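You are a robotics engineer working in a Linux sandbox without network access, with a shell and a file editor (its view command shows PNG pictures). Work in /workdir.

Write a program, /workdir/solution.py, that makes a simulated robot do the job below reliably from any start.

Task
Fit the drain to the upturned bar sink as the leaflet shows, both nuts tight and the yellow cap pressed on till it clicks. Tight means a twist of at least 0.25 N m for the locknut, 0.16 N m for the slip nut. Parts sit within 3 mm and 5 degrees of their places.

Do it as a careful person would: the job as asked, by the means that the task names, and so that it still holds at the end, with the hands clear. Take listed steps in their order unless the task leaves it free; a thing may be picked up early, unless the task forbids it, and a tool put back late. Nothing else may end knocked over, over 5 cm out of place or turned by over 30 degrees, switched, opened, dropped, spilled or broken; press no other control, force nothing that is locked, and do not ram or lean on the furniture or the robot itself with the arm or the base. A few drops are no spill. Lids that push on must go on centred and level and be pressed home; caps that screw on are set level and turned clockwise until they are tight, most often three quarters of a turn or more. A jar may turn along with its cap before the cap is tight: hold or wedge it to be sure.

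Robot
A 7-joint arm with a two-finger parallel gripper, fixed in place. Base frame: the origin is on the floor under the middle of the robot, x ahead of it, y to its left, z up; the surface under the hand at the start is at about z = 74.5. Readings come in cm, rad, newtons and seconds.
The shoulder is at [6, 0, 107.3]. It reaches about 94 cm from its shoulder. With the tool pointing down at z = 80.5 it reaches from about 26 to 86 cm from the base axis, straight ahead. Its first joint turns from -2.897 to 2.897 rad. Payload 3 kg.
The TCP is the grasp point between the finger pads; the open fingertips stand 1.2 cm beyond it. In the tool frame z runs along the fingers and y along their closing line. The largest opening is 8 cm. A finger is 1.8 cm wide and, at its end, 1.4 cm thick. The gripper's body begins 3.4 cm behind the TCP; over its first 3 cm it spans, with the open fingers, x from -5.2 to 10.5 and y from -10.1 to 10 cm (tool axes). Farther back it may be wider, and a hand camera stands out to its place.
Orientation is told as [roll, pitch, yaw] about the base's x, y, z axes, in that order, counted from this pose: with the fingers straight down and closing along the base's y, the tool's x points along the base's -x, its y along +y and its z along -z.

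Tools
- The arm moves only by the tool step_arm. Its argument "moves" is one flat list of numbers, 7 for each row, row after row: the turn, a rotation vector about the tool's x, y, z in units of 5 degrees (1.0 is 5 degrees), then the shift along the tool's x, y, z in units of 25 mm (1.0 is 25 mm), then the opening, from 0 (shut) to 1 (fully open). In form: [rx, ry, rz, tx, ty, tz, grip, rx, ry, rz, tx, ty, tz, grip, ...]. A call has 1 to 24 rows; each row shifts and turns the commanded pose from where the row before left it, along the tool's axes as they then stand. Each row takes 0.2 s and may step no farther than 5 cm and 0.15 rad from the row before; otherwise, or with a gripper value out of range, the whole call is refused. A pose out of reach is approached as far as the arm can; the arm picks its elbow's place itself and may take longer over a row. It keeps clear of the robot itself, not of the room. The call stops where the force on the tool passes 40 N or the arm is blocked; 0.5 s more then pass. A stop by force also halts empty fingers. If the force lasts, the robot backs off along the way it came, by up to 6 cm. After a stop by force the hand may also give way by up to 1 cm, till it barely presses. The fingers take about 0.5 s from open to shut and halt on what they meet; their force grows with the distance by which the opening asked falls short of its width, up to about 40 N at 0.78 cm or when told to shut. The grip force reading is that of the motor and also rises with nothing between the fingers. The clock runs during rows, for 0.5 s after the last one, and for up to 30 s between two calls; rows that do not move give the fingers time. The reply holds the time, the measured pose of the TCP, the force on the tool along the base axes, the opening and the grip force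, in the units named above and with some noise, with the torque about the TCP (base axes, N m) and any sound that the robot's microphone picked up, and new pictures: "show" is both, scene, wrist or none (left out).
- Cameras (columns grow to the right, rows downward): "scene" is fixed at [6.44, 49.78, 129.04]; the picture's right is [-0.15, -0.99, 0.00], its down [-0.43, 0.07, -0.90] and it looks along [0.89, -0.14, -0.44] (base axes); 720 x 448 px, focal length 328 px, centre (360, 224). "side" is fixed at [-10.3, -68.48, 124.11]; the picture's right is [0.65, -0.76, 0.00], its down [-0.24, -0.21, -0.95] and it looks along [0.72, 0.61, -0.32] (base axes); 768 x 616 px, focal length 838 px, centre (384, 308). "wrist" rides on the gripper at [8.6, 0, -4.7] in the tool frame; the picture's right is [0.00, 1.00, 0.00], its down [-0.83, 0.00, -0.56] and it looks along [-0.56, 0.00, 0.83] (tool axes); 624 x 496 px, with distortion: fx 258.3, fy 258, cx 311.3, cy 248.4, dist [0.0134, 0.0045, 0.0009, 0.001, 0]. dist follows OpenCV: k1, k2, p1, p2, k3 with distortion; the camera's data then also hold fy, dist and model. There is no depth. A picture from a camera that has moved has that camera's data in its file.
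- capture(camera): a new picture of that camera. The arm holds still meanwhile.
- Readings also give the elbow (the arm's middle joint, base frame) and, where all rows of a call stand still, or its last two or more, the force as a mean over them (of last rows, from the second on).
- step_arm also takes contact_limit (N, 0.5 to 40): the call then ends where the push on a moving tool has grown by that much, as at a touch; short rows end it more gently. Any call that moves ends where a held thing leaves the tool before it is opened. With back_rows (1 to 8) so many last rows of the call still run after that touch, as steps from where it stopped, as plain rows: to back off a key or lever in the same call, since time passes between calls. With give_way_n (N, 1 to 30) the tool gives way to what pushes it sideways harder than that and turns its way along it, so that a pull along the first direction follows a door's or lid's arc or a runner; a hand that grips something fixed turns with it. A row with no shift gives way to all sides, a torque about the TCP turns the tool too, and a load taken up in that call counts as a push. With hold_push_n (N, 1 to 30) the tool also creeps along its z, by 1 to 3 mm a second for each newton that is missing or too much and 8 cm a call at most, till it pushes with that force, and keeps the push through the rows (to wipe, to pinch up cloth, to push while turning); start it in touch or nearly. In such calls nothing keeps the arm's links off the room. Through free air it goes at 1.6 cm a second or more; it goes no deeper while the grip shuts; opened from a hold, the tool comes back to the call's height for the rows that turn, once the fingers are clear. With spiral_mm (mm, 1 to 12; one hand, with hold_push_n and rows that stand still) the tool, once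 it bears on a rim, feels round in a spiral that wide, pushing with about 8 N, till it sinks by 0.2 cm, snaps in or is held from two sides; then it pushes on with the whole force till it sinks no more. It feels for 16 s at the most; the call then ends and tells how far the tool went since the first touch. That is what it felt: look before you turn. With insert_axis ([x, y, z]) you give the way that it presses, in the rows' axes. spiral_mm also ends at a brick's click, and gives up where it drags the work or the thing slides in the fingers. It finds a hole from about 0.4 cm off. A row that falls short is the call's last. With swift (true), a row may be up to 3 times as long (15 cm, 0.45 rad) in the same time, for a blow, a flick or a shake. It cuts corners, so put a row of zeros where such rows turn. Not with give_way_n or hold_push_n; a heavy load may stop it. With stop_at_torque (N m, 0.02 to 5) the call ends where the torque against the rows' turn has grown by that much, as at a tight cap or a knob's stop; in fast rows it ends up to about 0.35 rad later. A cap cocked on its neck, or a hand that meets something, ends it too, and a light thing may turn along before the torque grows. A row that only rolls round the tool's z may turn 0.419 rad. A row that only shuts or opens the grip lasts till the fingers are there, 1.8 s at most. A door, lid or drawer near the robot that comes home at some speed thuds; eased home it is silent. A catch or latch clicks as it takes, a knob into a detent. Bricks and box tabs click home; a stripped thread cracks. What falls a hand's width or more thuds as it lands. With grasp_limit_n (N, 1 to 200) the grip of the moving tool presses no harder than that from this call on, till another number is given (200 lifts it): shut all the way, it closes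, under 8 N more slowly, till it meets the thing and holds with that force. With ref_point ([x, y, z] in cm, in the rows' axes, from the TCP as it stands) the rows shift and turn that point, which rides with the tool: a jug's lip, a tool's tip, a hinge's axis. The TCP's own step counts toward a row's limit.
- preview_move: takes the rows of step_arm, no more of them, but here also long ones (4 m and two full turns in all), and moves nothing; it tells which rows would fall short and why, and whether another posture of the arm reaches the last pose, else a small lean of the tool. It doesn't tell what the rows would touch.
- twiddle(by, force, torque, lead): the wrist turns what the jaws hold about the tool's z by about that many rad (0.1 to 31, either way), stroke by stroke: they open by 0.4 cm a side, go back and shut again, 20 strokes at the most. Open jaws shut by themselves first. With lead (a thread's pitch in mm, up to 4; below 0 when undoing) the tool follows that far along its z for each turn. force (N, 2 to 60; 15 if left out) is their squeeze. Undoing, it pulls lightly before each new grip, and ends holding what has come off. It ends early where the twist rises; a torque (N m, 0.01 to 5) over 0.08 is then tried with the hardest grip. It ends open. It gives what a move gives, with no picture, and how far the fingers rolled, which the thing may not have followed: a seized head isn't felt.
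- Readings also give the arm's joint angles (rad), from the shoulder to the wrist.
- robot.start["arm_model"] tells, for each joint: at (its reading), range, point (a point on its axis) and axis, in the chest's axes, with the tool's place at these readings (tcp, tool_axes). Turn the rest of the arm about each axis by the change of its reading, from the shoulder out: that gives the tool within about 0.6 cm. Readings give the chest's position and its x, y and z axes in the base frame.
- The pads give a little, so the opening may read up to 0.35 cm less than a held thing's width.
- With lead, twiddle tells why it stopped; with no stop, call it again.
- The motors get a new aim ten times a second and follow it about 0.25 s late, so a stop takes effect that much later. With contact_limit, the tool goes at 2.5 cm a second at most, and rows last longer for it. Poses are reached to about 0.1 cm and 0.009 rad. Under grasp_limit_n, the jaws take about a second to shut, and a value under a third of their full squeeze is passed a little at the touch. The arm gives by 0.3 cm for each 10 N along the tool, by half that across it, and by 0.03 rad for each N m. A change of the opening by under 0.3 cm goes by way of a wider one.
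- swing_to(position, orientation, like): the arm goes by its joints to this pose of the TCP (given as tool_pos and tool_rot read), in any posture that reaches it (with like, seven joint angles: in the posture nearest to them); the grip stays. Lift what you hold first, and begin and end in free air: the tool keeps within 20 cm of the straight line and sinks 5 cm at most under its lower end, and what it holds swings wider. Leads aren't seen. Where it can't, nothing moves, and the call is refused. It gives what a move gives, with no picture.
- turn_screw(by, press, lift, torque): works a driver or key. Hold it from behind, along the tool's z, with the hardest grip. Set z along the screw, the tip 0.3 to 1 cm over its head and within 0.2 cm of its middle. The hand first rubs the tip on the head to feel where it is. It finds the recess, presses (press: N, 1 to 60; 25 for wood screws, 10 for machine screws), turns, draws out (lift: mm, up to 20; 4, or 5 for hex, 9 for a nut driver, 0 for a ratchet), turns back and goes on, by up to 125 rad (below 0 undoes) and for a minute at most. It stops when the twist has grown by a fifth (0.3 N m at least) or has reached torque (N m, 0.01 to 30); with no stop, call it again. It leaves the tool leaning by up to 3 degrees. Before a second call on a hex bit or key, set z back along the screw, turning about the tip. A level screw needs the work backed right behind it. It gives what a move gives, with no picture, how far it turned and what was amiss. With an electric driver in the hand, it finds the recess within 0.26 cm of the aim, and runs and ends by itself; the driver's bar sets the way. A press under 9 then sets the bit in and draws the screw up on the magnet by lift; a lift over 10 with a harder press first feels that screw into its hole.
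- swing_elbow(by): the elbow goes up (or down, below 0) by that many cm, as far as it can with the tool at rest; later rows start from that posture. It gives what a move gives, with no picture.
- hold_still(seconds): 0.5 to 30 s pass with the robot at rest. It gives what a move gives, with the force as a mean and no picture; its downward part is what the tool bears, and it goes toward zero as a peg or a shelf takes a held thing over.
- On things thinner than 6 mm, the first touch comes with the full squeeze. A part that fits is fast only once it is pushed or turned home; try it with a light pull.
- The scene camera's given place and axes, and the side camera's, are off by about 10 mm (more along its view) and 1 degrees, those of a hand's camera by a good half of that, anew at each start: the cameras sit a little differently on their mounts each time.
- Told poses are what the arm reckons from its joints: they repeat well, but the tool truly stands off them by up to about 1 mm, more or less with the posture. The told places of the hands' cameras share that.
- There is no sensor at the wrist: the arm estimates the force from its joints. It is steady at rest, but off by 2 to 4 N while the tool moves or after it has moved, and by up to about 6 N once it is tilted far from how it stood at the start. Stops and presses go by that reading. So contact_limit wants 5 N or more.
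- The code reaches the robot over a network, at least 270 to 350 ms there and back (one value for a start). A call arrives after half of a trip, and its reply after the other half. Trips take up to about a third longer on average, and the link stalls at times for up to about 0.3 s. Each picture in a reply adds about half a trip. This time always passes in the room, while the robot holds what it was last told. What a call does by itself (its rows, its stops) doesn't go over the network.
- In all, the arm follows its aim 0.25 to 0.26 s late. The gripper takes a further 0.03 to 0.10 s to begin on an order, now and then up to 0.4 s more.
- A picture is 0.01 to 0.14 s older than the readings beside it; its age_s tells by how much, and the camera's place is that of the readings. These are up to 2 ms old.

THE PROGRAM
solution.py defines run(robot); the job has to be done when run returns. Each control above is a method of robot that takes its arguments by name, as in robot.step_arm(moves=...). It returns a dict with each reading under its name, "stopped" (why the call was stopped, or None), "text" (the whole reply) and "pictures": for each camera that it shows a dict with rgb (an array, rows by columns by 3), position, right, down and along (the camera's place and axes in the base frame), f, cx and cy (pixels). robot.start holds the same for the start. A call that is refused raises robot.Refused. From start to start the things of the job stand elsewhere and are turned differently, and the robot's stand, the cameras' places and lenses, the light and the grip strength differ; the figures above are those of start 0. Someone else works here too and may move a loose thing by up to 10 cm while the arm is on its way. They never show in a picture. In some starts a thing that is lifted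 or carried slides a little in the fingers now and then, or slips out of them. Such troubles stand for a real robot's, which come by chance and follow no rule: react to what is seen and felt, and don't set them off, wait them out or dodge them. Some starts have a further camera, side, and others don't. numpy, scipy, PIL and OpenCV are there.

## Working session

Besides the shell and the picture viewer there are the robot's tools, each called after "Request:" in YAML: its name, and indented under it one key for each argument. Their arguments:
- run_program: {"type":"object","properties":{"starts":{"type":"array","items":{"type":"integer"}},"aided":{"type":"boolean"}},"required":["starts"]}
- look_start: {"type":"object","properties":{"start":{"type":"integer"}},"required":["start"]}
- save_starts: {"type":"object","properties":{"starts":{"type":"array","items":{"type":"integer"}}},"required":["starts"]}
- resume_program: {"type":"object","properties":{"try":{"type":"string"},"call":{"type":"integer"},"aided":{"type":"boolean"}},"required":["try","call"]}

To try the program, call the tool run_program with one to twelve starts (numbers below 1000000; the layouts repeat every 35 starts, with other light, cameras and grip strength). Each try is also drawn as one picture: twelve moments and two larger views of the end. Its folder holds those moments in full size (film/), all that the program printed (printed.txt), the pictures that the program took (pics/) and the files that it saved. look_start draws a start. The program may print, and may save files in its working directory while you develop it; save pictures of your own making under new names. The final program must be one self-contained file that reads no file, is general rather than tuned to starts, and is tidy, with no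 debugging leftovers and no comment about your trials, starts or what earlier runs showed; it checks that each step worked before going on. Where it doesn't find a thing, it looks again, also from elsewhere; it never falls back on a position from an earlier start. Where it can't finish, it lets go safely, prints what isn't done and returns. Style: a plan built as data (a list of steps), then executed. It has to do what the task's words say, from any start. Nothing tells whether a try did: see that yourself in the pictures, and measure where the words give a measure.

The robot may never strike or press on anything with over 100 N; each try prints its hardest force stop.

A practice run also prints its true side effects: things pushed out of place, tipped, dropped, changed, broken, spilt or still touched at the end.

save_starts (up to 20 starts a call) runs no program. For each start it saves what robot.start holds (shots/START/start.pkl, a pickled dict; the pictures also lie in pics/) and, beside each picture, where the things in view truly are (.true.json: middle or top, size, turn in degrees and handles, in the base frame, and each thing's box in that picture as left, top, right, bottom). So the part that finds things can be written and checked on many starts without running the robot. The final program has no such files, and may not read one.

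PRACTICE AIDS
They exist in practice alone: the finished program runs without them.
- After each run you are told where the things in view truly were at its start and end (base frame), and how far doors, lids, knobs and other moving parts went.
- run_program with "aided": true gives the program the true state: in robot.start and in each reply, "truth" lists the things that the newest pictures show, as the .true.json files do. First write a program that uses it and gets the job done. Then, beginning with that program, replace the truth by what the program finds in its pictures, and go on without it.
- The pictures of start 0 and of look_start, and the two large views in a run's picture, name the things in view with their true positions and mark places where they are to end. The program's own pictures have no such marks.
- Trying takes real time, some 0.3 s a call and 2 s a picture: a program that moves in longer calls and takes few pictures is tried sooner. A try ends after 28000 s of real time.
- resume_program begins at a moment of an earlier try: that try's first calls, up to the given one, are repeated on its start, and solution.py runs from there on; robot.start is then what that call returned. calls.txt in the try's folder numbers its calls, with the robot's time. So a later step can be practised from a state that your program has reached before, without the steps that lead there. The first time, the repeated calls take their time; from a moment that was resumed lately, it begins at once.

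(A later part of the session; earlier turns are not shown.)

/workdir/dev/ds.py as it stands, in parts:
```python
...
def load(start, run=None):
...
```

View /tmp/m.png

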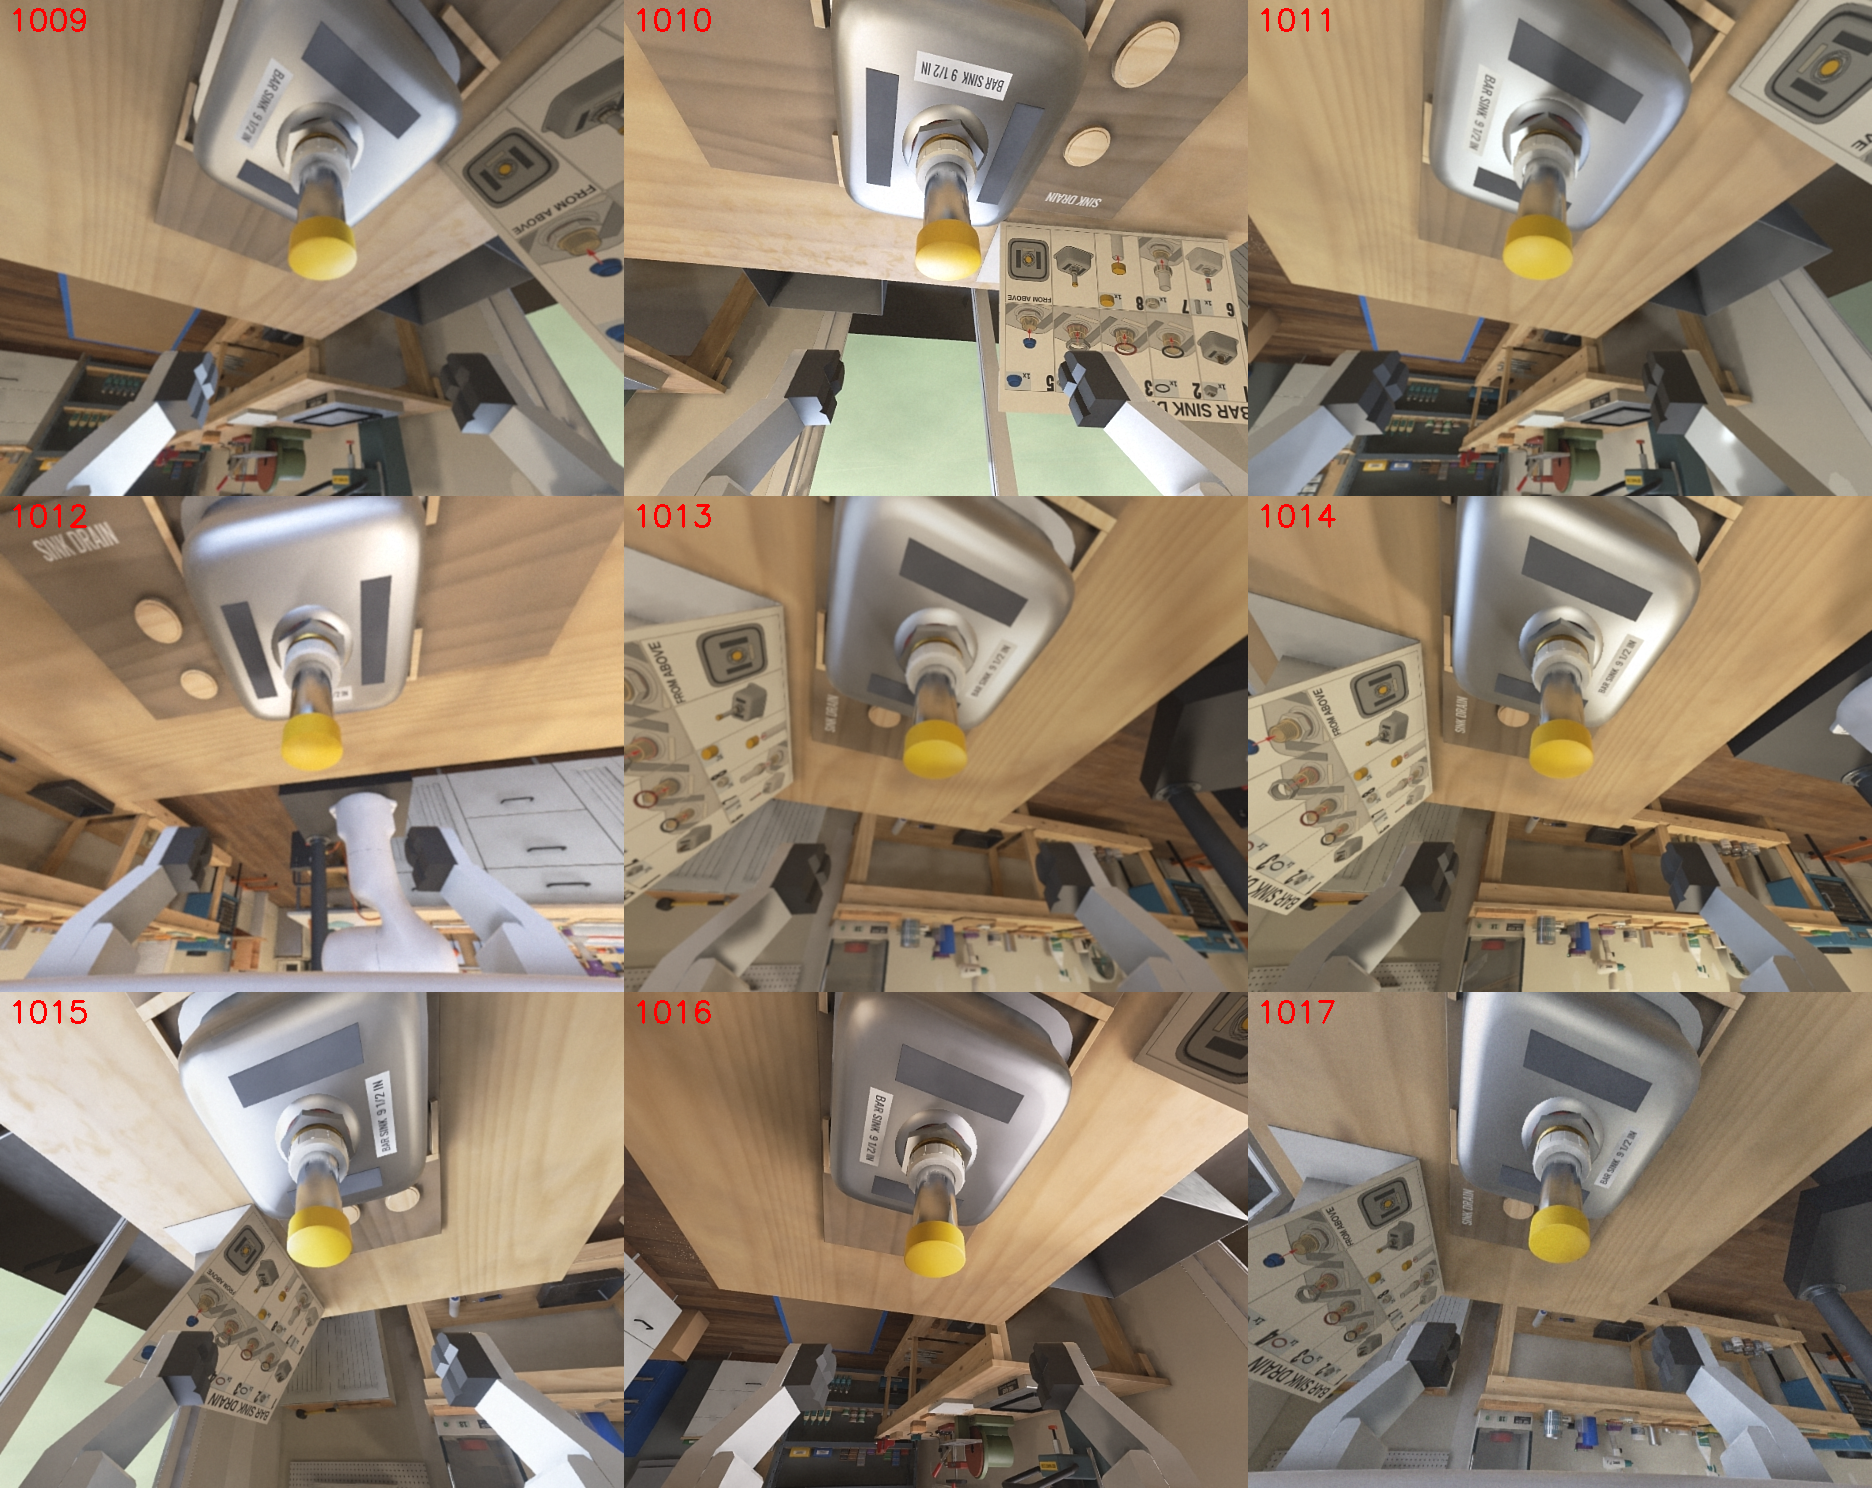

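View /workdir/runs/062_start1016/film.png

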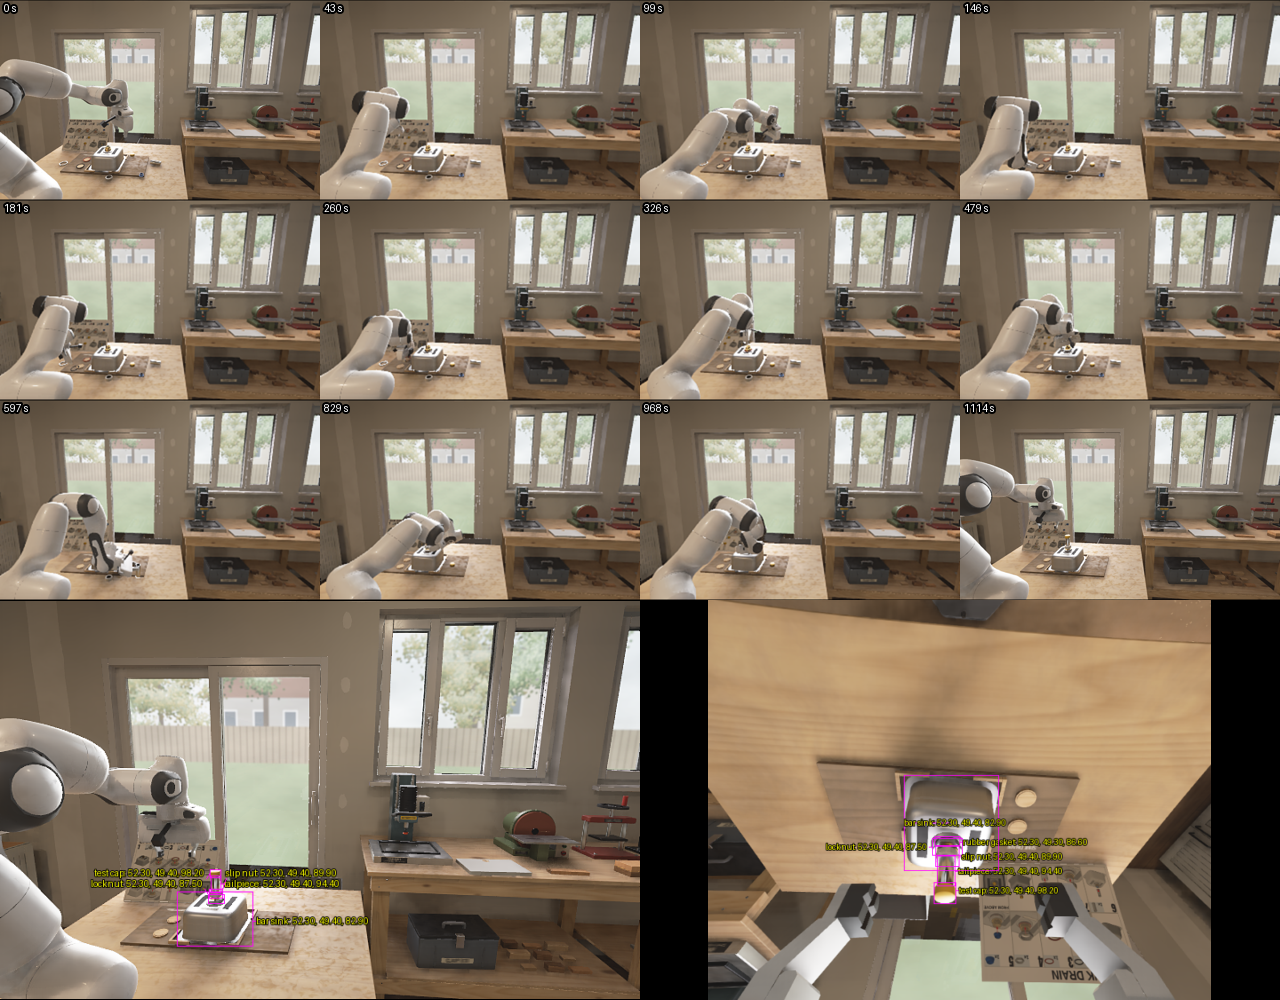

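```bash
cd /workdir; python3 - <<'EOF'
import glob, json, cv2, numpy as np
tiles=[]
for run,xy in (('runs/062_start1016',(52.3,49.4)),('runs/062_start1017',(55.7,52.9))):
    row=[]
    for f in sorted(glob.glob(run+'/pics/*_wrist.png')):
        j=json.load(open(f[:-3]+'json')); d=np.r_[xy,87.3]-j['position']
        z=d@j['along']
        if not 8<z<26 or j['along'][2]<-0.85: continue
        u=j['f']*(d@j['right'])/z+j['cx']; v=j['f']*(d@j['down'])/z+j['cy']
        if not(60<u<560 and 60<v<430): continue
        im=cv2.resize(cv2.getRectSubPix(cv2.imread(f),(150,150),(u,v)),(260,260),interpolation=cv2.INTER_CUBIC)[::-1,::-1].copy()
        cv2.putText(im,run[-4:]+' '+f.split('/')[-1][:3],(4,18),0,.6,(0,0,255),2); row.append(im)
    row=row[1:15]
    row+= [row[0]*0]*(14-len(row)); tiles+=[np.hstack(row[:7]),np.hstack(row[7:])]
cv2.imwrite('/tmp/m.png',np.vstack(tiles))
EOF
```

```text
(no output)
```

View /tmp/m.png

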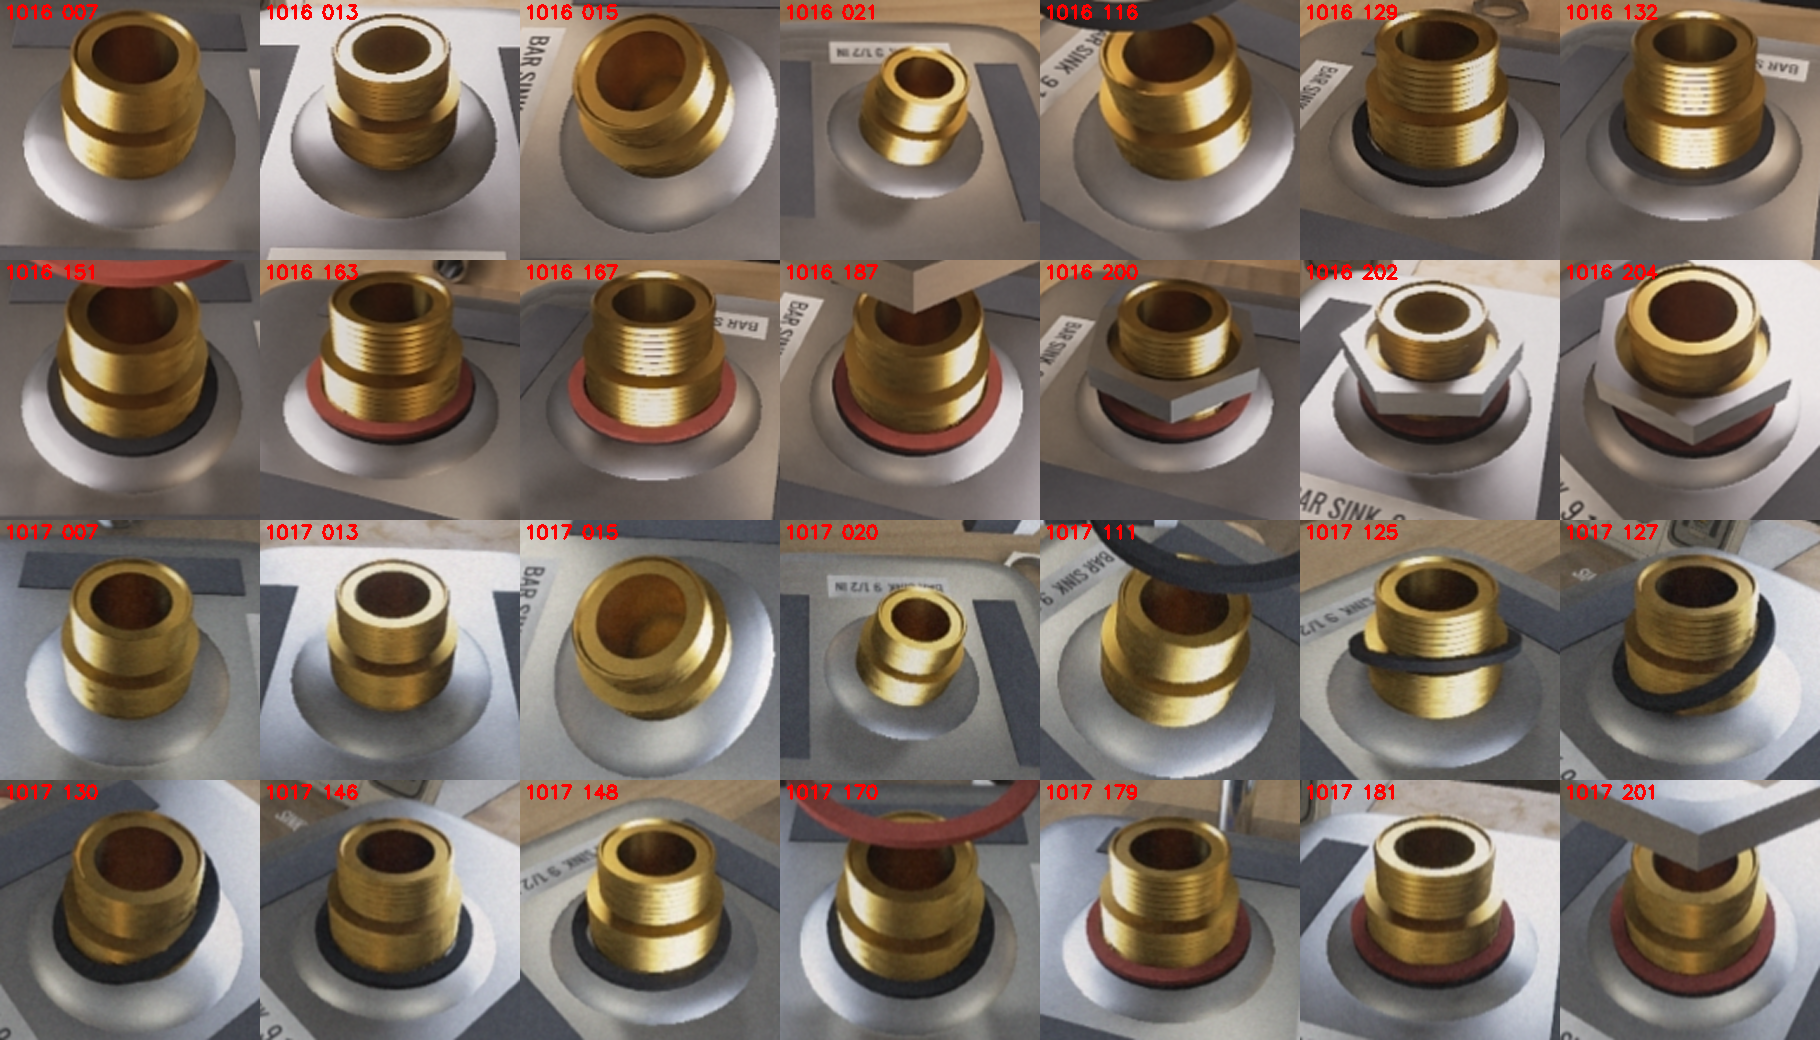

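Request:
run_program:
  starts: [1018,1019,1020,1021,1022,1023,1024,1025,1026]

```text
start 1018: the program ran to its end; ended at 1031 s after 454 calls; force stops 0; side effects: none; picture: runs/063_start1018/film.png
truly, at the start (base frame, cm): rubber gasket middle [33.6, 57.6, 76.6], turned -45.0 degrees; friction ring middle [40.3, 64.3, 76.6], turned -45.0 degrees; flanged washer middle [64.1, 36.3, 76.3], turned 137.0 degrees; tailpiece middle [59.2, 19.6, 78.7], turned 25.0 degrees; locknut middle [28.9, 70.2, 76.2], turned 41.0 degrees; slip nut middle [81.4, 40.9, 76.2], turned 107.0 degrees; test cap middle [69.1, 27.9, 76.5], turned 93.0 degrees
truly, at the end (base frame, cm): rubber gasket middle [52.3, 49.2, 86.6], turned -49.0 degrees; friction ring middle [52.2, 49.4, 86.9], turned -48.0 degrees; flanged washer middle [52.2, 49.4, 90.5], turned 137.0 degrees; tailpiece middle [52.2, 49.4, 94.4], turned 25.0 degrees; locknut middle [52.3, 49.3, 87.5], turned 34.0 degrees; slip nut middle [52.3, 49.3, 89.9], turned 180.0 degrees; test cap middle [52.3, 49.4, 98.3], turned 86.0 degrees; bar sink middle [52.3, 49.3, 82.9], turned -48.0 degrees
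Done: find the sink
Done: find the parts
Done: have the slip nut within reach
Done: have the cap within reach
Done: put the rubber gasket on
Done: have the gasket lie flat
Done: put the friction ring on
Done: have the friction ring lie flat
Done: put the locknut on
Done: tighten the locknut
Done: put the flanged washer on
Done: stand the tailpiece on
Done: put the slip nut on
Done: tighten the slip nut
Done: put the cap on
Done: press the cap till it clicks
Done: take the hand clear

start 1019: the program ran to its end; ended at 1063 s after 463 calls; force stops 0; side effects: none; picture: runs/063_start1019/film.png
truly, at the start (base frame, cm): rubber gasket middle [59.5, 22.0, 76.6], turned -90.0 degrees; friction ring middle [69.0, 22.0, 76.6], turned -90.0 degrees; flanged washer middle [74.7, -20.2, 76.3], turned 166.0 degrees; tailpiece middle [68.3, -30.3, 78.7], turned 147.0 degrees; locknut middle [76.7, 23.5, 76.2], turned -1.0 degrees; slip nut middle [78.8, -28.0, 76.4], turned 165.0 degrees; test cap middle [60.5, -27.0, 76.5], turned 24.0 degrees
truly, at the end (base frame, cm): rubber gasket middle [67.0, 2.9, 86.6], turned -93.0 degrees; friction ring middle [67.0, 3.0, 86.9], turned -81.0 degrees; tailpiece middle [67.0, 2.9, 94.4], turned 146.0 degrees; locknut middle [67.0, 2.9, 87.5], turned -10.0 degrees; slip nut middle [67.0, 2.9, 89.9], turned -102.0 degrees; test cap middle [67.1, 2.9, 98.3], turned 22.0 degrees; bar sink middle [67.0, 2.9, 82.9], turned -93.0 degrees; sink jig board middle [67.0, 2.9, 75.7], turned -90.0 degrees
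Done: find the sink
Done: find the parts
Done: have the slip nut within reach
Done: have the cap within reach
Done: put the rubber gasket on
Done: have the gasket lie flat
Setback (put the friction ring on): the fingers missed the friction ring
Done: put the friction ring on
Done: have the friction ring lie flat
Done: put the locknut on
Done: tighten the locknut
Done: put the flanged washer on
Done: stand the tailpiece on
Done: put the slip nut on
Done: tighten the slip nut
Done: put the cap on
Done: press the cap till it clicks
Done: take the hand clear

start 1020: the program ran to its end; ended at 993 s after 437 calls; force stops 0; side effects: none; picture: runs/063_start1020/film.png
truly, at the start (base frame, cm): rubber gasket middle [64.5, 27.0, 76.6], turned -90.0 degrees; friction ring middle [74.0, 27.0, 76.6], turned -90.0 degrees; flanged washer middle [81.4, -15.4, 76.3], turned 165.0 degrees; tailpiece middle [58.7, -25.0, 78.7], turned -125.0 degrees; locknut middle [74.5, 38.0, 76.2], turned -106.0 degrees; slip nut middle [54.3, 5.5, 75.4], turned 11.0 degrees; test cap middle [78.8, -23.7, 76.2], turned -131.0 degrees
truly, at the end (base frame, cm): rubber gasket middle [71.8, 7.9, 86.6], turned -97.0 degrees; friction ring middle [71.8, 7.9, 86.9], turned -93.0 degrees; flanged washer middle [71.9, 7.9, 90.5], turned 163.0 degrees; tailpiece middle [71.8, 7.9, 94.4], turned -154.0 degrees; locknut middle [71.9, 7.9, 87.5], turned -115.0 degrees; slip nut middle [71.9, 7.9, 89.9], turned 10.0 degrees; test cap middle [71.8, 7.9, 98.3], turned -127.0 degrees; bar sink middle [71.9, 7.9, 82.9], turned -93.0 degrees
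Done: find the sink
Done: find the parts
Done: have the slip nut within reach
Done: have the cap within reach
Done: put the rubber gasket on
Done: have the gasket lie flat
Done: put the friction ring on
Done: have the friction ring lie flat
Done: put the locknut on
Done: tighten the locknut
Done: put the flanged washer on
Done: stand the tailpiece on
Done: put the slip nut on
Done: tighten the slip nut
Done: put the cap on
Done: press the cap till it clicks
Done: take the hand clear

start 1021: the program ran to its end; ended at 1133 s after 532 calls; force stops 0; side effects: none; picture: runs/063_start1021/film.png
truly, at the start (base frame, cm): rubber gasket middle [37.1, 61.2, 76.6], turned -45.0 degrees; friction ring middle [43.8, 67.9, 76.6], turned -45.0 degrees; flanged washer middle [56.9, 32.1, 76.0], turned -114.0 degrees; tailpiece middle [62.3, 28.6, 79.9], turned 148.0 degrees; locknut middle [26.8, 44.1, 75.0], turned -113.0 degrees; slip nut middle [86.8, 37.0, 76.0], turned 38.0 degrees; test cap middle [78.6, 27.2, 75.3], turned 122.0 degrees
truly, at the end (base frame, cm): rubber gasket middle [55.8, 53.2, 86.6], turned -48.0 degrees; friction ring middle [55.9, 53.2, 86.9], turned -49.0 degrees; flanged washer middle [55.9, 53.1, 90.5], turned -180.0 degrees; tailpiece middle [55.9, 53.2, 94.4], turned -168.0 degrees; locknut middle [55.9, 53.1, 87.5], turned -133.0 degrees; slip nut middle [55.9, 53.1, 89.9], turned 100.0 degrees; test cap middle [55.9, 53.1, 98.3], turned 122.0 degrees; bar sink middle [55.9, 53.1, 82.9], turned -48.0 degrees
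Done: find the sink
Done: find the parts
Done: have the slip nut within reach
Done: have the cap within reach
Done: put the rubber gasket on
Done: have the gasket lie flat
Done: put the friction ring on
Done: have the friction ring lie flat
Done: put the locknut on
Done: tighten the locknut
Done: put the flanged washer on
Done: stand the tailpiece on
Done: put the slip nut on
Done: tighten the slip nut
Done: put the cap on
Done: press the cap till it clicks
Done: take the hand clear

start 1022: the program ran to its end; ended at 1148 s after 520 calls; force stops 0; side effects: none; picture: runs/063_start1022/film.png
truly, at the start (base frame, cm): rubber gasket middle [37.1, 61.2, 76.6], turned -45.0 degrees; friction ring middle [43.8, 67.9, 76.6], turned -45.0 degrees; flanged washer middle [84.1, 26.8, 75.1], turned 85.0 degrees; tailpiece middle [51.3, 35.3, 78.7], turned -60.0 degrees; locknut middle [28.6, 67.7, 76.2], turned -167.0 degrees; slip nut middle [65.6, 21.9, 76.1], turned -112.0 degrees; test cap middle [70.3, 26.9, 76.5], turned 31.0 degrees
truly, at the end (base frame, cm): rubber gasket middle [55.9, 53.0, 86.6], turned -48.0 degrees; friction ring middle [55.8, 52.9, 86.9], turned -49.0 degrees; flanged washer middle [55.8, 53.0, 90.5], turned 137.0 degrees; tailpiece middle [55.8, 53.0, 94.4], turned -61.0 degrees; locknut middle [55.8, 53.0, 87.5], turned -175.0 degrees; slip nut middle [55.8, 53.0, 89.9], turned -130.0 degrees; test cap middle [55.8, 53.0, 98.2], turned 30.0 degrees; bar sink middle [55.8, 53.0, 82.9], turned -48.0 degrees
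truly, parts that move: blue mailer right front ear turns from 90 (shut) to 0 (open) degrees: -0 at the start, -0 to -0 on the way, -0 at the end
Done: find the sink
Done: find the parts
Done: have the slip nut within reach
Done: have the cap within reach
Done: put the rubber gasket on
Done: have the gasket lie flat
Done: put the friction ring on
Done: have the friction ring lie flat
Done: put the locknut on
Done: tighten the locknut
Setback (put the flanged washer on): the flanged washer is no longer where it was seen
Setback (put the flanged washer on): the fingers missed the flanged washer
Done: put the flanged washer on
Done: stand the tailpiece on
Done: put the slip nut on
Done: tighten the slip nut
Done: put the cap on
Done: press the cap till it clicks
Done: take the hand clear

start 1023: the program ran to its end; ended at 1357 s after 588 calls; force stops 0; side effects: none; picture: runs/063_start1023/film.png
truly, at the start (base frame, cm): rubber gasket middle [37.1, 61.2, 76.6], turned -45.0 degrees; friction ring middle [43.8, 67.9, 76.6], turned -45.0 degrees; flanged washer middle [76.9, 32.7, 76.3], turned 63.0 degrees; tailpiece middle [85.0, 41.3, 79.9], turned -172.0 degrees; locknut middle [32.8, 72.7, 76.2], turned 145.0 degrees; slip nut middle [76.9, 50.8, 76.6], turned 38.0 degrees; test cap middle [65.3, 40.3, 76.5], turned 145.0 degrees
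truly, at the end (base frame, cm): rubber gasket middle [55.9, 53.0, 86.6], turned -48.0 degrees; friction ring middle [55.8, 52.9, 86.9], turned -48.0 degrees; flanged washer middle [55.9, 53.0, 90.5], turned 62.0 degrees; tailpiece middle [55.9, 53.0, 94.4], turned -95.0 degrees; locknut middle [55.9, 52.9, 87.5], turned 138.0 degrees; slip nut middle [55.9, 52.9, 89.9], turned 37.0 degrees; test cap middle [55.9, 53.0, 98.2], turned 144.0 degrees; bar sink middle [55.9, 52.9, 82.9], turned -48.0 degrees
Done: find the sink
Done: find the parts
Done: have the slip nut within reach
Done: have the cap within reach
Done: put the rubber gasket on
Done: have the gasket lie flat
Done: put the friction ring on
Done: have the friction ring lie flat
Done: put the locknut on
Done: tighten the locknut
Done: put the flanged washer on
Setback (stand the tailpiece on): the part slipped out of the fingers
Done: stand the tailpiece on
Done: put the slip nut on
Done: tighten the slip nut
Done: put the cap on
Done: press the cap till it clicks
Done: take the hand clear

start 1024: the program ran to its end; ended at 1088 s after 488 calls; force stops 0; side effects: none; picture: runs/063_start1024/film.png
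truly, at the start (base frame, cm): rubber gasket middle [37.1, 54.1, 76.6], turned -45.0 degrees; friction ring middle [43.8, 60.8, 76.6], turned -45.0 degrees; flanged washer middle [60.5, 15.8, 75.1], turned -38.0 degrees; tailpiece middle [72.5, 24.9, 79.9], turned 48.0 degrees; locknut middle [35.1, 69.3, 76.2], turned 180.0 degrees; slip nut middle [73.3, 13.7, 75.4], turned 160.0 degrees; test cap middle [78.2, 39.3, 76.5], turned -96.0 degrees
truly, at the end (base frame, cm): rubber gasket middle [55.9, 45.8, 86.6], turned -49.0 degrees; friction ring middle [55.9, 46.0, 86.9], turned -48.0 degrees; flanged washer middle [55.8, 46.0, 90.5], turned -38.0 degrees; tailpiece middle [55.9, 45.9, 94.4], turned 48.0 degrees; locknut middle [55.8, 45.9, 87.5], turned 169.0 degrees; slip nut middle [55.8, 45.9, 89.9], turned 160.0 degrees; test cap middle [55.9, 45.9, 98.2], turned -156.0 degrees; bar sink middle [55.8, 45.9, 82.9], turned -48.0 degrees
Done: find the sink
Done: find the parts
Done: have the slip nut within reach
Done: have the cap within reach
Done: put the rubber gasket on
Done: have the gasket lie flat
Done: put the friction ring on
Done: have the friction ring lie flat
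Done: put the locknut on
Done: tighten the locknut
Done: put the flanged washer on
Done: stand the tailpiece on
Done: put the slip nut on
Done: tighten the slip nut
Done: put the cap on
Done: press the cap till it clicks
Done: take the hand clear

start 1025: the program ran to its end; ended at 1011 s after 439 calls; force stops 0; side effects: none; picture: runs/063_start1025/film.png
truly, at the start (base frame, cm): rubber gasket middle [37.1, 54.1, 76.6], turned -45.0 degrees; friction ring middle [43.8, 60.8, 76.6], turned -45.0 degrees; flanged washer middle [62.6, 16.4, 75.1], turned -9.0 degrees; tailpiece middle [46.7, 31.3, 78.7], turned 40.0 degrees; locknut middle [33.7, 66.3, 76.2], turned 19.0 degrees; slip nut middle [73.4, 14.3, 75.4], turned -138.0 degrees; test cap middle [72.9, 30.6, 76.5], turned -28.0 degrees
truly, at the end (base frame, cm): rubber gasket middle [56.0, 45.9, 86.6], turned -44.0 degrees; friction ring middle [56.0, 46.0, 86.9], turned -48.0 degrees; flanged washer middle [56.0, 46.0, 90.5], turned -8.0 degrees; tailpiece middle [56.0, 46.0, 94.4], turned 40.0 degrees; locknut middle [55.9, 46.0, 87.5], turned 6.0 degrees; slip nut middle [55.9, 46.0, 89.9], turned -138.0 degrees; test cap middle [56.0, 46.0, 98.2], turned -12.0 degrees; bar sink middle [55.9, 46.0, 82.9], turned -48.0 degrees
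Done: find the sink
Done: find the parts
Done: have the slip nut within reach
Done: have the cap within reach
Done: put the rubber gasket on
Done: have the gasket lie flat
Done: put the friction ring on
Done: have the friction ring lie flat
Done: put the locknut on
Done: tighten the locknut
Done: put the flanged washer on
Done: stand the tailpiece on
Done: put the slip nut on
Done: tighten the slip nut
Done: put the cap on
Done: press the cap till it clicks
Done: take the hand clear

start 1026: the program ran to its end; ended at 1044 s after 449 calls; force stops 0; side effects: none; picture: runs/063_start1026/film.png
truly, at the start (base frame, cm): rubber gasket middle [59.5, 22.0, 76.6], turned -90.0 degrees; friction ring middle [69.0, 22.0, 76.6], turned -90.0 degrees; flanged washer middle [44.2, -23.8, 75.1], turned 78.0 degrees; tailpiece middle [71.5, -17.9, 79.9], turned 127.0 degrees; locknut middle [65.2, 32.4, 76.2], turned 152.0 degrees; slip nut middle [50.5, 5.4, 75.4], turned 164.0 degrees; test cap middle [50.0, -3.7, 75.3], turned -123.0 degrees; bar sink middle [67.0, 3.0, 82.9], turned -90.0 degrees
truly, at the end (base frame, cm): rubber gasket middle [66.9, 2.9, 86.6], turned -88.0 degrees; friction ring middle [66.8, 2.8, 86.9], turned -93.0 degrees; flanged washer middle [66.8, 2.9, 90.5], turned 93.0 degrees; tailpiece middle [66.8, 2.9, 94.4], turned 141.0 degrees; locknut middle [66.8, 2.9, 87.5], turned 138.0 degrees; slip nut middle [66.8, 2.9, 89.9], turned 164.0 degrees; test cap middle [66.8, 2.9, 98.3], turned -123.0 degrees; bar sink middle [66.8, 2.9, 82.9], turned -93.0 degrees; sink jig board middle [66.8, 2.9, 75.7], turned -90.0 degrees
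Done: find the sink
Done: find the parts
Done: have the slip nut within reach
Done: have the cap within reach
Done: put the rubber gasket on
Done: have the gasket lie flat
Done: put the friction ring on
Done: have the friction ring lie flat
Done: put the locknut on
Done: tighten the locknut
Done: put the flanged washer on
Done: stand the tailpiece on
Done: put the slip nut on
Done: tighten the slip nut
Done: put the cap on
Done: press the cap till it clicks
Done: take the hand clear
```

Request:
run_program:
  starts: [1027,1028,1029,1030,1031,1032,1033,1034,1038]

```text
start 1027: the program ran to its end; ended at 1028 s after 460 calls; force stops 0; side effects: none; picture: runs/064_start1027/film.png
truly, at the start (base frame, cm): rubber gasket middle [59.5, 12.0, 76.6], turned -90.0 degrees; friction ring middle [69.0, 12.0, 76.6], turned -90.0 degrees; flanged washer middle [52.8, -23.9, 75.9], turned -100.0 degrees; tailpiece middle [73.8, -25.4, 79.9], turned -111.0 degrees; locknut middle [63.6, 29.6, 75.0], turned 70.0 degrees; slip nut middle [49.4, -14.4, 75.4], turned 146.0 degrees; test cap middle [53.4, -37.2, 76.1], turned 86.0 degrees; bar sink middle [67.0, -7.0, 82.9], turned -90.0 degrees; sink jig board middle [67.0, -7.0, 75.7], turned -90.0 degrees
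truly, at the end (base frame, cm): rubber gasket middle [67.0, -7.0, 86.6], turned -94.0 degrees; friction ring middle [67.0, -7.0, 86.9], turned -92.0 degrees; flanged washer middle [67.1, -7.0, 90.5], turned -76.0 degrees; tailpiece middle [67.0, -7.0, 94.4], turned -110.0 degrees; locknut middle [67.0, -7.0, 87.5], turned 65.0 degrees; slip nut middle [67.0, -7.0, 89.9], turned 146.0 degrees; test cap middle [67.0, -7.0, 98.2], turned 85.0 degrees; bar sink middle [67.0, -7.0, 82.9], turned -93.0 degrees; sink jig board middle [67.0, -7.0, 75.7], turned -90.0 degrees
truly, parts that move: blue mailer right front ear turns from 90 (shut) to 0 (open) degrees: -0 at the start, -0 to -0 on the way, -0 at the end; blue mailer front wall turns from 90 (shut) to 0 (open) degrees: 0 at the start, 0 to 0 on the way, 0 at the end
Done: find the sink
Done: find the parts
Done: have the slip nut within reach
Done: have the cap within reach
Done: put the rubber gasket on
Done: have the gasket lie flat
Done: put the friction ring on
Done: have the friction ring lie flat
Done: put the locknut on
Done: tighten the locknut
Done: put the flanged washer on
Done: stand the tailpiece on
Done: put the slip nut on
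Done: tighten the slip nut
Done: put the cap on
Done: press the cap till it clicks
Done: take the hand clear

start 1028: the program ran to its end; ended at 1027 s after 454 calls; force stops 0; side effects: none; picture: runs/064_start1028/film.png
truly, at the start (base frame, cm): rubber gasket middle [59.5, 17.0, 76.6], turned -90.0 degrees; friction ring middle [69.0, 17.0, 76.6], turned -90.0 degrees; flanged washer middle [52.0, -24.4, 75.7], turned 81.0 degrees; tailpiece middle [61.2, -28.4, 79.9], turned -23.0 degrees; locknut middle [69.3, 28.4, 76.2], turned 65.0 degrees; slip nut middle [75.3, -21.5, 76.6], turned -167.0 degrees; test cap middle [70.0, -35.5, 75.3], turned -168.0 degrees; bar sink middle [67.0, -2.0, 82.9], turned -90.0 degrees
truly, at the end (base frame, cm): rubber gasket middle [67.1, -2.1, 86.6], turned -91.0 degrees; friction ring middle [67.1, -2.0, 86.9], turned -93.0 degrees; flanged washer middle [67.1, -2.0, 90.5], turned 75.0 degrees; tailpiece middle [67.1, -2.0, 94.4], turned -23.0 degrees; locknut middle [67.0, -2.0, 87.5], turned 49.0 degrees; slip nut middle [67.0, -2.0, 89.9], turned -159.0 degrees; test cap middle [67.1, -2.0, 98.2], turned -168.0 degrees; bar sink middle [67.0, -2.0, 82.9], turned -93.0 degrees; sink jig board middle [67.0, -2.0, 75.7], turned -90.0 degrees
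Done: find the sink
Done: find the parts
Done: have the slip nut within reach
Done: have the cap within reach
Done: put the rubber gasket on
Done: have the gasket lie flat
Done: put the friction ring on
Done: have the friction ring lie flat
Done: put the locknut on
Done: tighten the locknut
Done: put the flanged washer on
Done: stand the tailpiece on
Done: put the slip nut on
Done: tighten the slip nut
Done: put the cap on
Done: press the cap till it clicks
Done: take the hand clear

start 1029: the program ran to its end; ended at 1115 s after 506 calls; force stops 0; side effects: none; picture: runs/064_start1029/film.png
truly, at the start (base frame, cm): rubber gasket middle [59.5, 12.0, 76.6], turned -90.0 degrees; friction ring middle [69.0, 12.0, 76.6], turned -90.0 degrees; flanged washer middle [44.4, -18.6, 75.1], turned 63.0 degrees; tailpiece middle [80.3, -27.6, 79.9], turned 92.0 degrees; locknut middle [58.4, 26.4, 75.7], turned 160.0 degrees; slip nut middle [61.8, -38.5, 76.4], turned -79.0 degrees; test cap middle [74.7, -39.7, 76.0], turned 165.0 degrees
truly, at the end (base frame, cm): rubber gasket middle [67.0, -7.0, 86.6], turned -90.0 degrees; friction ring middle [67.1, -6.9, 86.9], turned -93.0 degrees; flanged washer middle [67.0, -7.0, 90.5], turned 61.0 degrees; tailpiece middle [67.0, -7.0, 94.4], turned 91.0 degrees; locknut middle [67.0, -7.0, 87.5], turned 155.0 degrees; slip nut middle [67.0, -7.0, 89.9], turned -79.0 degrees; test cap middle [67.0, -7.0, 98.3], turned 166.0 degrees; bar sink middle [67.0, -7.0, 82.9], turned -93.0 degrees; sink jig board middle [67.0, -7.0, 75.7], turned -90.0 degrees
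Done: find the sink
Done: find the parts
Done: have the slip nut within reach
Done: have the cap within reach
Done: put the rubber gasket on
Done: have the gasket lie flat
Done: put the friction ring on
Done: have the friction ring lie flat
Done: put the locknut on
Done: tighten the locknut
Done: put the flanged washer on
Done: stand the tailpiece on
Done: put the slip nut on
Done: tighten the slip nut
Done: put the cap on
Done: press the cap till it clicks
Done: take the hand clear

start 1030: the program ran to its end; ended at 987 s after 427 calls; force stops 0; side effects: none; picture: runs/064_start1030/film.png
truly, at the start (base frame, cm): rubber gasket middle [59.5, 12.0, 76.6], turned -90.0 degrees; friction ring middle [69.0, 12.0, 76.6], turned -90.0 degrees; flanged washer middle [66.5, -23.5, 76.3], turned 1.0 degrees; tailpiece middle [49.1, -26.7, 78.7], turned 45.0 degrees; locknut middle [70.8, 21.0, 76.2], turned 167.0 degrees; slip nut middle [75.4, -28.9, 76.6], turned -12.0 degrees; test cap middle [70.5, -40.3, 75.3], turned 33.0 degrees; bar sink middle [67.0, -7.0, 82.9], turned -90.0 degrees
truly, at the end (base frame, cm): rubber gasket middle [66.9, -7.1, 86.6], turned -99.0 degrees; friction ring middle [67.0, -7.1, 86.9], turned -87.0 degrees; flanged washer middle [66.9, -7.0, 90.5], turned 2.0 degrees; tailpiece middle [67.0, -7.0, 94.4], turned 45.0 degrees; locknut middle [66.9, -7.0, 87.5], turned 150.0 degrees; slip nut middle [66.9, -7.0, 89.9], turned -12.0 degrees; test cap middle [67.0, -7.0, 98.2], turned 33.0 degrees; bar sink middle [66.9, -7.0, 82.9], turned -93.0 degrees; sink jig board middle [66.9, -7.0, 75.7], turned -90.0 degrees
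truly, parts that move: blue mailer left front ear turns from 90 (shut) to 0 (open) degrees: -0 at the start, -0 to -0 on the way, -0 at the end
Done: find the sink
Done: find the parts
Done: have the slip nut within reach
Done: have the cap within reach
Done: put the rubber gasket on
Done: have the gasket lie flat
Done: put the friction ring on
Done: have the friction ring lie flat
Setback (put the locknut on): the part slipped out of the fingers
Done: put the locknut on
Done: tighten the locknut
Done: put the flanged washer on
Done: stand the tailpiece on
Done: put the slip nut on
Done: tighten the slip nut
Done: put the cap on
Done: press the cap till it clicks
Done: take the hand clear

start 1031: the program ran to its end; ended at 1034 s after 473 calls; force stops 0; side effects: none; picture: runs/064_start1031/film.png
truly, at the start (base frame, cm): rubber gasket middle [19.4, 71.8, 76.6], turned -45.0 degrees; friction ring middle [26.2, 78.5, 76.6], turned -45.0 degrees; flanged washer middle [44.2, 39.8, 76.3], turned 66.0 degrees; tailpiece middle [48.9, 51.8, 79.9], turned -134.0 degrees; locknut middle [13.1, 52.9, 75.0], turned -60.0 degrees; slip nut middle [32.8, 44.1, 75.4], turned -64.0 degrees; test cap middle [67.5, 48.2, 76.3], turned -143.0 degrees
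truly, at the end (base frame, cm): rubber gasket middle [38.3, 63.5, 86.6], turned -49.0 degrees; friction ring middle [38.2, 63.6, 86.9], turned -43.0 degrees; flanged washer middle [38.2, 63.6, 90.5], turned 72.0 degrees; tailpiece middle [38.2, 63.6, 94.4], turned -134.0 degrees; locknut middle [38.2, 63.6, 87.5], turned -71.0 degrees; slip nut middle [38.2, 63.6, 89.9], turned -65.0 degrees; test cap middle [38.2, 63.6, 98.2], turned -123.0 degrees; bar sink middle [38.2, 63.6, 82.9], turned -48.0 degrees
Done: find the sink
Done: find the parts
Done: have the slip nut within reach
Done: have the cap within reach
Done: put the rubber gasket on
Done: have the gasket lie flat
Done: put the friction ring on
Done: have the friction ring lie flat
Done: put the locknut on
Done: tighten the locknut
Done: put the flanged washer on
Done: stand the tailpiece on
Done: put the slip nut on
Done: tighten the slip nut
Done: put the cap on
Done: press the cap till it clicks
Done: take the hand clear

start 1032: the program ran to its end; ended at 979 s after 421 calls; force stops 0; side effects: none; picture: runs/064_start1032/film.png
truly, at the start (base frame, cm): rubber gasket middle [59.5, 17.0, 76.6], turned -90.0 degrees; friction ring middle [69.0, 17.0, 76.6], turned -90.0 degrees; flanged washer middle [63.9, -27.3, 76.3], turned 39.0 degrees; tailpiece middle [77.4, -23.3, 79.9], turned 149.0 degrees; locknut middle [56.2, 27.0, 76.2], turned 7.0 degrees; slip nut middle [78.7, -31.6, 76.6], turned -166.0 degrees; test cap middle [59.0, -19.9, 76.5], turned 54.0 degrees
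truly, at the end (base frame, cm): rubber gasket middle [66.9, -2.1, 86.6], turned -93.0 degrees; friction ring middle [67.0, -2.1, 86.9], turned -94.0 degrees; flanged washer middle [66.9, -2.1, 90.5], turned 9.0 degrees; tailpiece middle [67.0, -2.1, 94.4], turned 164.0 degrees; locknut middle [66.9, -2.1, 87.5], turned -11.0 degrees; slip nut middle [66.9, -2.1, 89.9], turned -151.0 degrees; test cap middle [67.0, -2.1, 98.3], turned 54.0 degrees; bar sink middle [66.9, -2.1, 82.9], turned -93.0 degrees; sink jig board middle [66.9, -2.1, 75.7], turned -90.0 degrees
Done: find the sink
Done: find the parts
Done: have the slip nut within reach
Done: have the cap within reach
Done: put the rubber gasket on
Done: have the gasket lie flat
Done: put the friction ring on
Done: have the friction ring lie flat
Done: put the locknut on
Done: tighten the locknut
Done: put the flanged washer on
Done: stand the tailpiece on
Done: put the slip nut on
Done: tighten the slip nut
Done: put the cap on
Done: press the cap till it clicks
Done: take the hand clear

start 1033: the program ran to its end; ended at 1100 s after 485 calls; force stops 0; side effects: none; picture: runs/064_start1033/film.png
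truly, at the start (base frame, cm): rubber gasket middle [33.6, 57.6, 76.6], turned -45.0 degrees; friction ring middle [40.3, 64.3, 76.6], turned -45.0 degrees; flanged washer middle [57.7, 15.2, 75.1], turned 168.0 degrees; tailpiece middle [64.1, 30.0, 79.9], turned -135.0 degrees; locknut middle [46.0, 71.6, 76.2], turned 96.0 degrees; slip nut middle [56.3, 24.9, 76.2], turned 0.0 degrees; test cap middle [73.9, 43.3, 76.5], turned 117.0 degrees; bar sink middle [52.3, 49.5, 82.9], turned -45.0 degrees; sink jig board middle [52.3, 49.5, 75.7], turned -45.0 degrees
truly, at the end (base frame, cm): rubber gasket middle [52.3, 49.6, 86.6], turned -47.0 degrees; friction ring middle [52.4, 49.5, 86.9], turned -48.0 degrees; flanged washer middle [52.4, 49.5, 90.5], turned 167.0 degrees; tailpiece middle [52.3, 49.5, 94.4], turned -135.0 degrees; locknut middle [52.3, 49.5, 87.5], turned 79.0 degrees; slip nut middle [52.3, 49.5, 89.9], turned 0.0 degrees; test cap middle [52.3, 49.5, 98.3], turned -171.0 degrees; bar sink middle [52.3, 49.5, 82.9], turned -48.0 degrees
truly, parts that move: blue mailer right front ear turns from 90 (shut) to 0 (open) degrees: -0 at the start, -0 to -0 on the way, -0 at the end; blue mailer front wall turns from 90 (shut) to 0 (open) degrees: 0 at the start, 0 to 0 on the way, 0 at the end; blue mailer left front ear turns from 90 (shut) to 0 (open) degrees: -0 at the start, -0 to -0 on the way, -0 at the end
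Done: find the sink
Done: find the parts
Done: have the slip nut within reach
Done: have the cap within reach
Done: put the rubber gasket on
Done: have the gasket lie flat
Done: put the friction ring on
Done: have the friction ring lie flat
Done: put the locknut on
Done: tighten the locknut
Done: put the flanged washer on
Done: stand the tailpiece on
Done: put the slip nut on
Done: tighten the slip nut
Done: put the cap on
Done: press the cap till it clicks
Done: take the hand clear

start 1034: the program ran to its end; ended at 1232 s after 543 calls; force stops 0; side effects: none; picture: runs/064_start1034/film.png
truly, at the start (base frame, cm): rubber gasket middle [33.6, 57.6, 76.6], turned -45.0 degrees; friction ring middle [40.3, 64.3, 76.6], turned -45.0 degrees; flanged washer middle [44.2, 35.4, 75.1], turned 73.0 degrees; tailpiece middle [73.8, 32.0, 79.9], turned 131.0 degrees; locknut middle [25.2, 64.1, 76.2], turned 148.0 degrees; slip nut middle [78.7, 37.5, 76.6], turned -40.0 degrees; test cap middle [60.7, 31.4, 76.5], turned 46.0 degrees
truly, at the end (base frame, cm): rubber gasket middle [52.3, 49.6, 86.6], turned -48.0 degrees; friction ring middle [52.4, 49.6, 86.9], turned -48.0 degrees; flanged washer middle [52.4, 49.6, 90.5], turned 86.0 degrees; tailpiece middle [52.4, 49.5, 94.4], turned 131.0 degrees; locknut middle [52.4, 49.5, 87.5], turned 121.0 degrees; slip nut middle [52.4, 49.5, 89.9], turned -26.0 degrees; test cap middle [52.4, 49.5, 98.2], turned 48.0 degrees; bar sink middle [52.4, 49.5, 82.9], turned -48.0 degrees
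Done: find the sink
Done: find the parts
Done: have the slip nut within reach
Done: have the cap within reach
Done: put the rubber gasket on
Done: have the gasket lie flat
Done: put the friction ring on
Done: have the friction ring lie flat
Done: put the locknut on
Done: tighten the locknut
Done: put the flanged washer on
Done: stand the tailpiece on
Done: put the slip nut on
Done: tighten the slip nut
Done: put the cap on
Done: press the cap till it clicks
Done: take the hand clear

start 1038: the program ran to its end; ended at 876 s after 348 calls; force stops 0; side effects: none; picture: runs/064_start1038/film.png
truly, at the start (base frame, cm): rubber gasket middle [59.5, 12.0, 76.6], turned -90.0 degrees; friction ring middle [69.0, 12.0, 76.6], turned -90.0 degrees; flanged washer middle [50.3, -42.0, 75.1], turned -83.0 degrees; tailpiece middle [73.4, -37.5, 79.9], turned -110.0 degrees; locknut middle [71.5, 20.6, 76.2], turned -23.0 degrees; slip nut middle [49.5, -12.0, 75.4], turned 165.0 degrees; test cap middle [78.4, -25.3, 76.5], turned -80.0 degrees
truly, at the end (base frame, cm): rubber gasket middle [67.0, -7.0, 86.6], turned -93.0 degrees; friction ring middle [67.0, -7.0, 86.9], turned -93.0 degrees; flanged washer middle [67.0, -6.9, 90.5], turned -68.0 degrees; tailpiece middle [87.9, -17.0, 9.7], turned 74.0 degrees; locknut middle [67.0, -7.0, 87.5], turned -25.0 degrees; slip nut middle [49.5, -12.0, 75.4], turned 165.0 degrees; test cap middle [67.7, -26.4, 76.5], turned -80.0 degrees; bar sink middle [67.0, -7.0, 82.9], turned -93.0 degrees; sink jig board middle [67.0, -7.0, 75.7], turned -90.0 degrees
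truly, parts that move: blue mailer left front ear turns from 90 (shut) to 0 (open) degrees: -0 at the start, -0 to -0 on the way, -0 at the end
Done: find the sink
Done: find the parts
Done: have the slip nut within reach
Done: have the cap within reach
Done: put the rubber gasket on
Done: have the gasket lie flat
Done: put the friction ring on
Done: have the friction ring lie flat
Setback (put the locknut on): the part slipped out of the fingers
Done: put the locknut on
Done: tighten the locknut
Done: put the flanged washer on
Setback (stand the tailpiece on): the part slipped out of the fingers
Giving up: the tailpiece is nowhere to be seen
Not done: stand the tailpiece on; put the slip nut on; tighten the slip nut; put the cap on; press the cap till it clicks; take the hand clear
```

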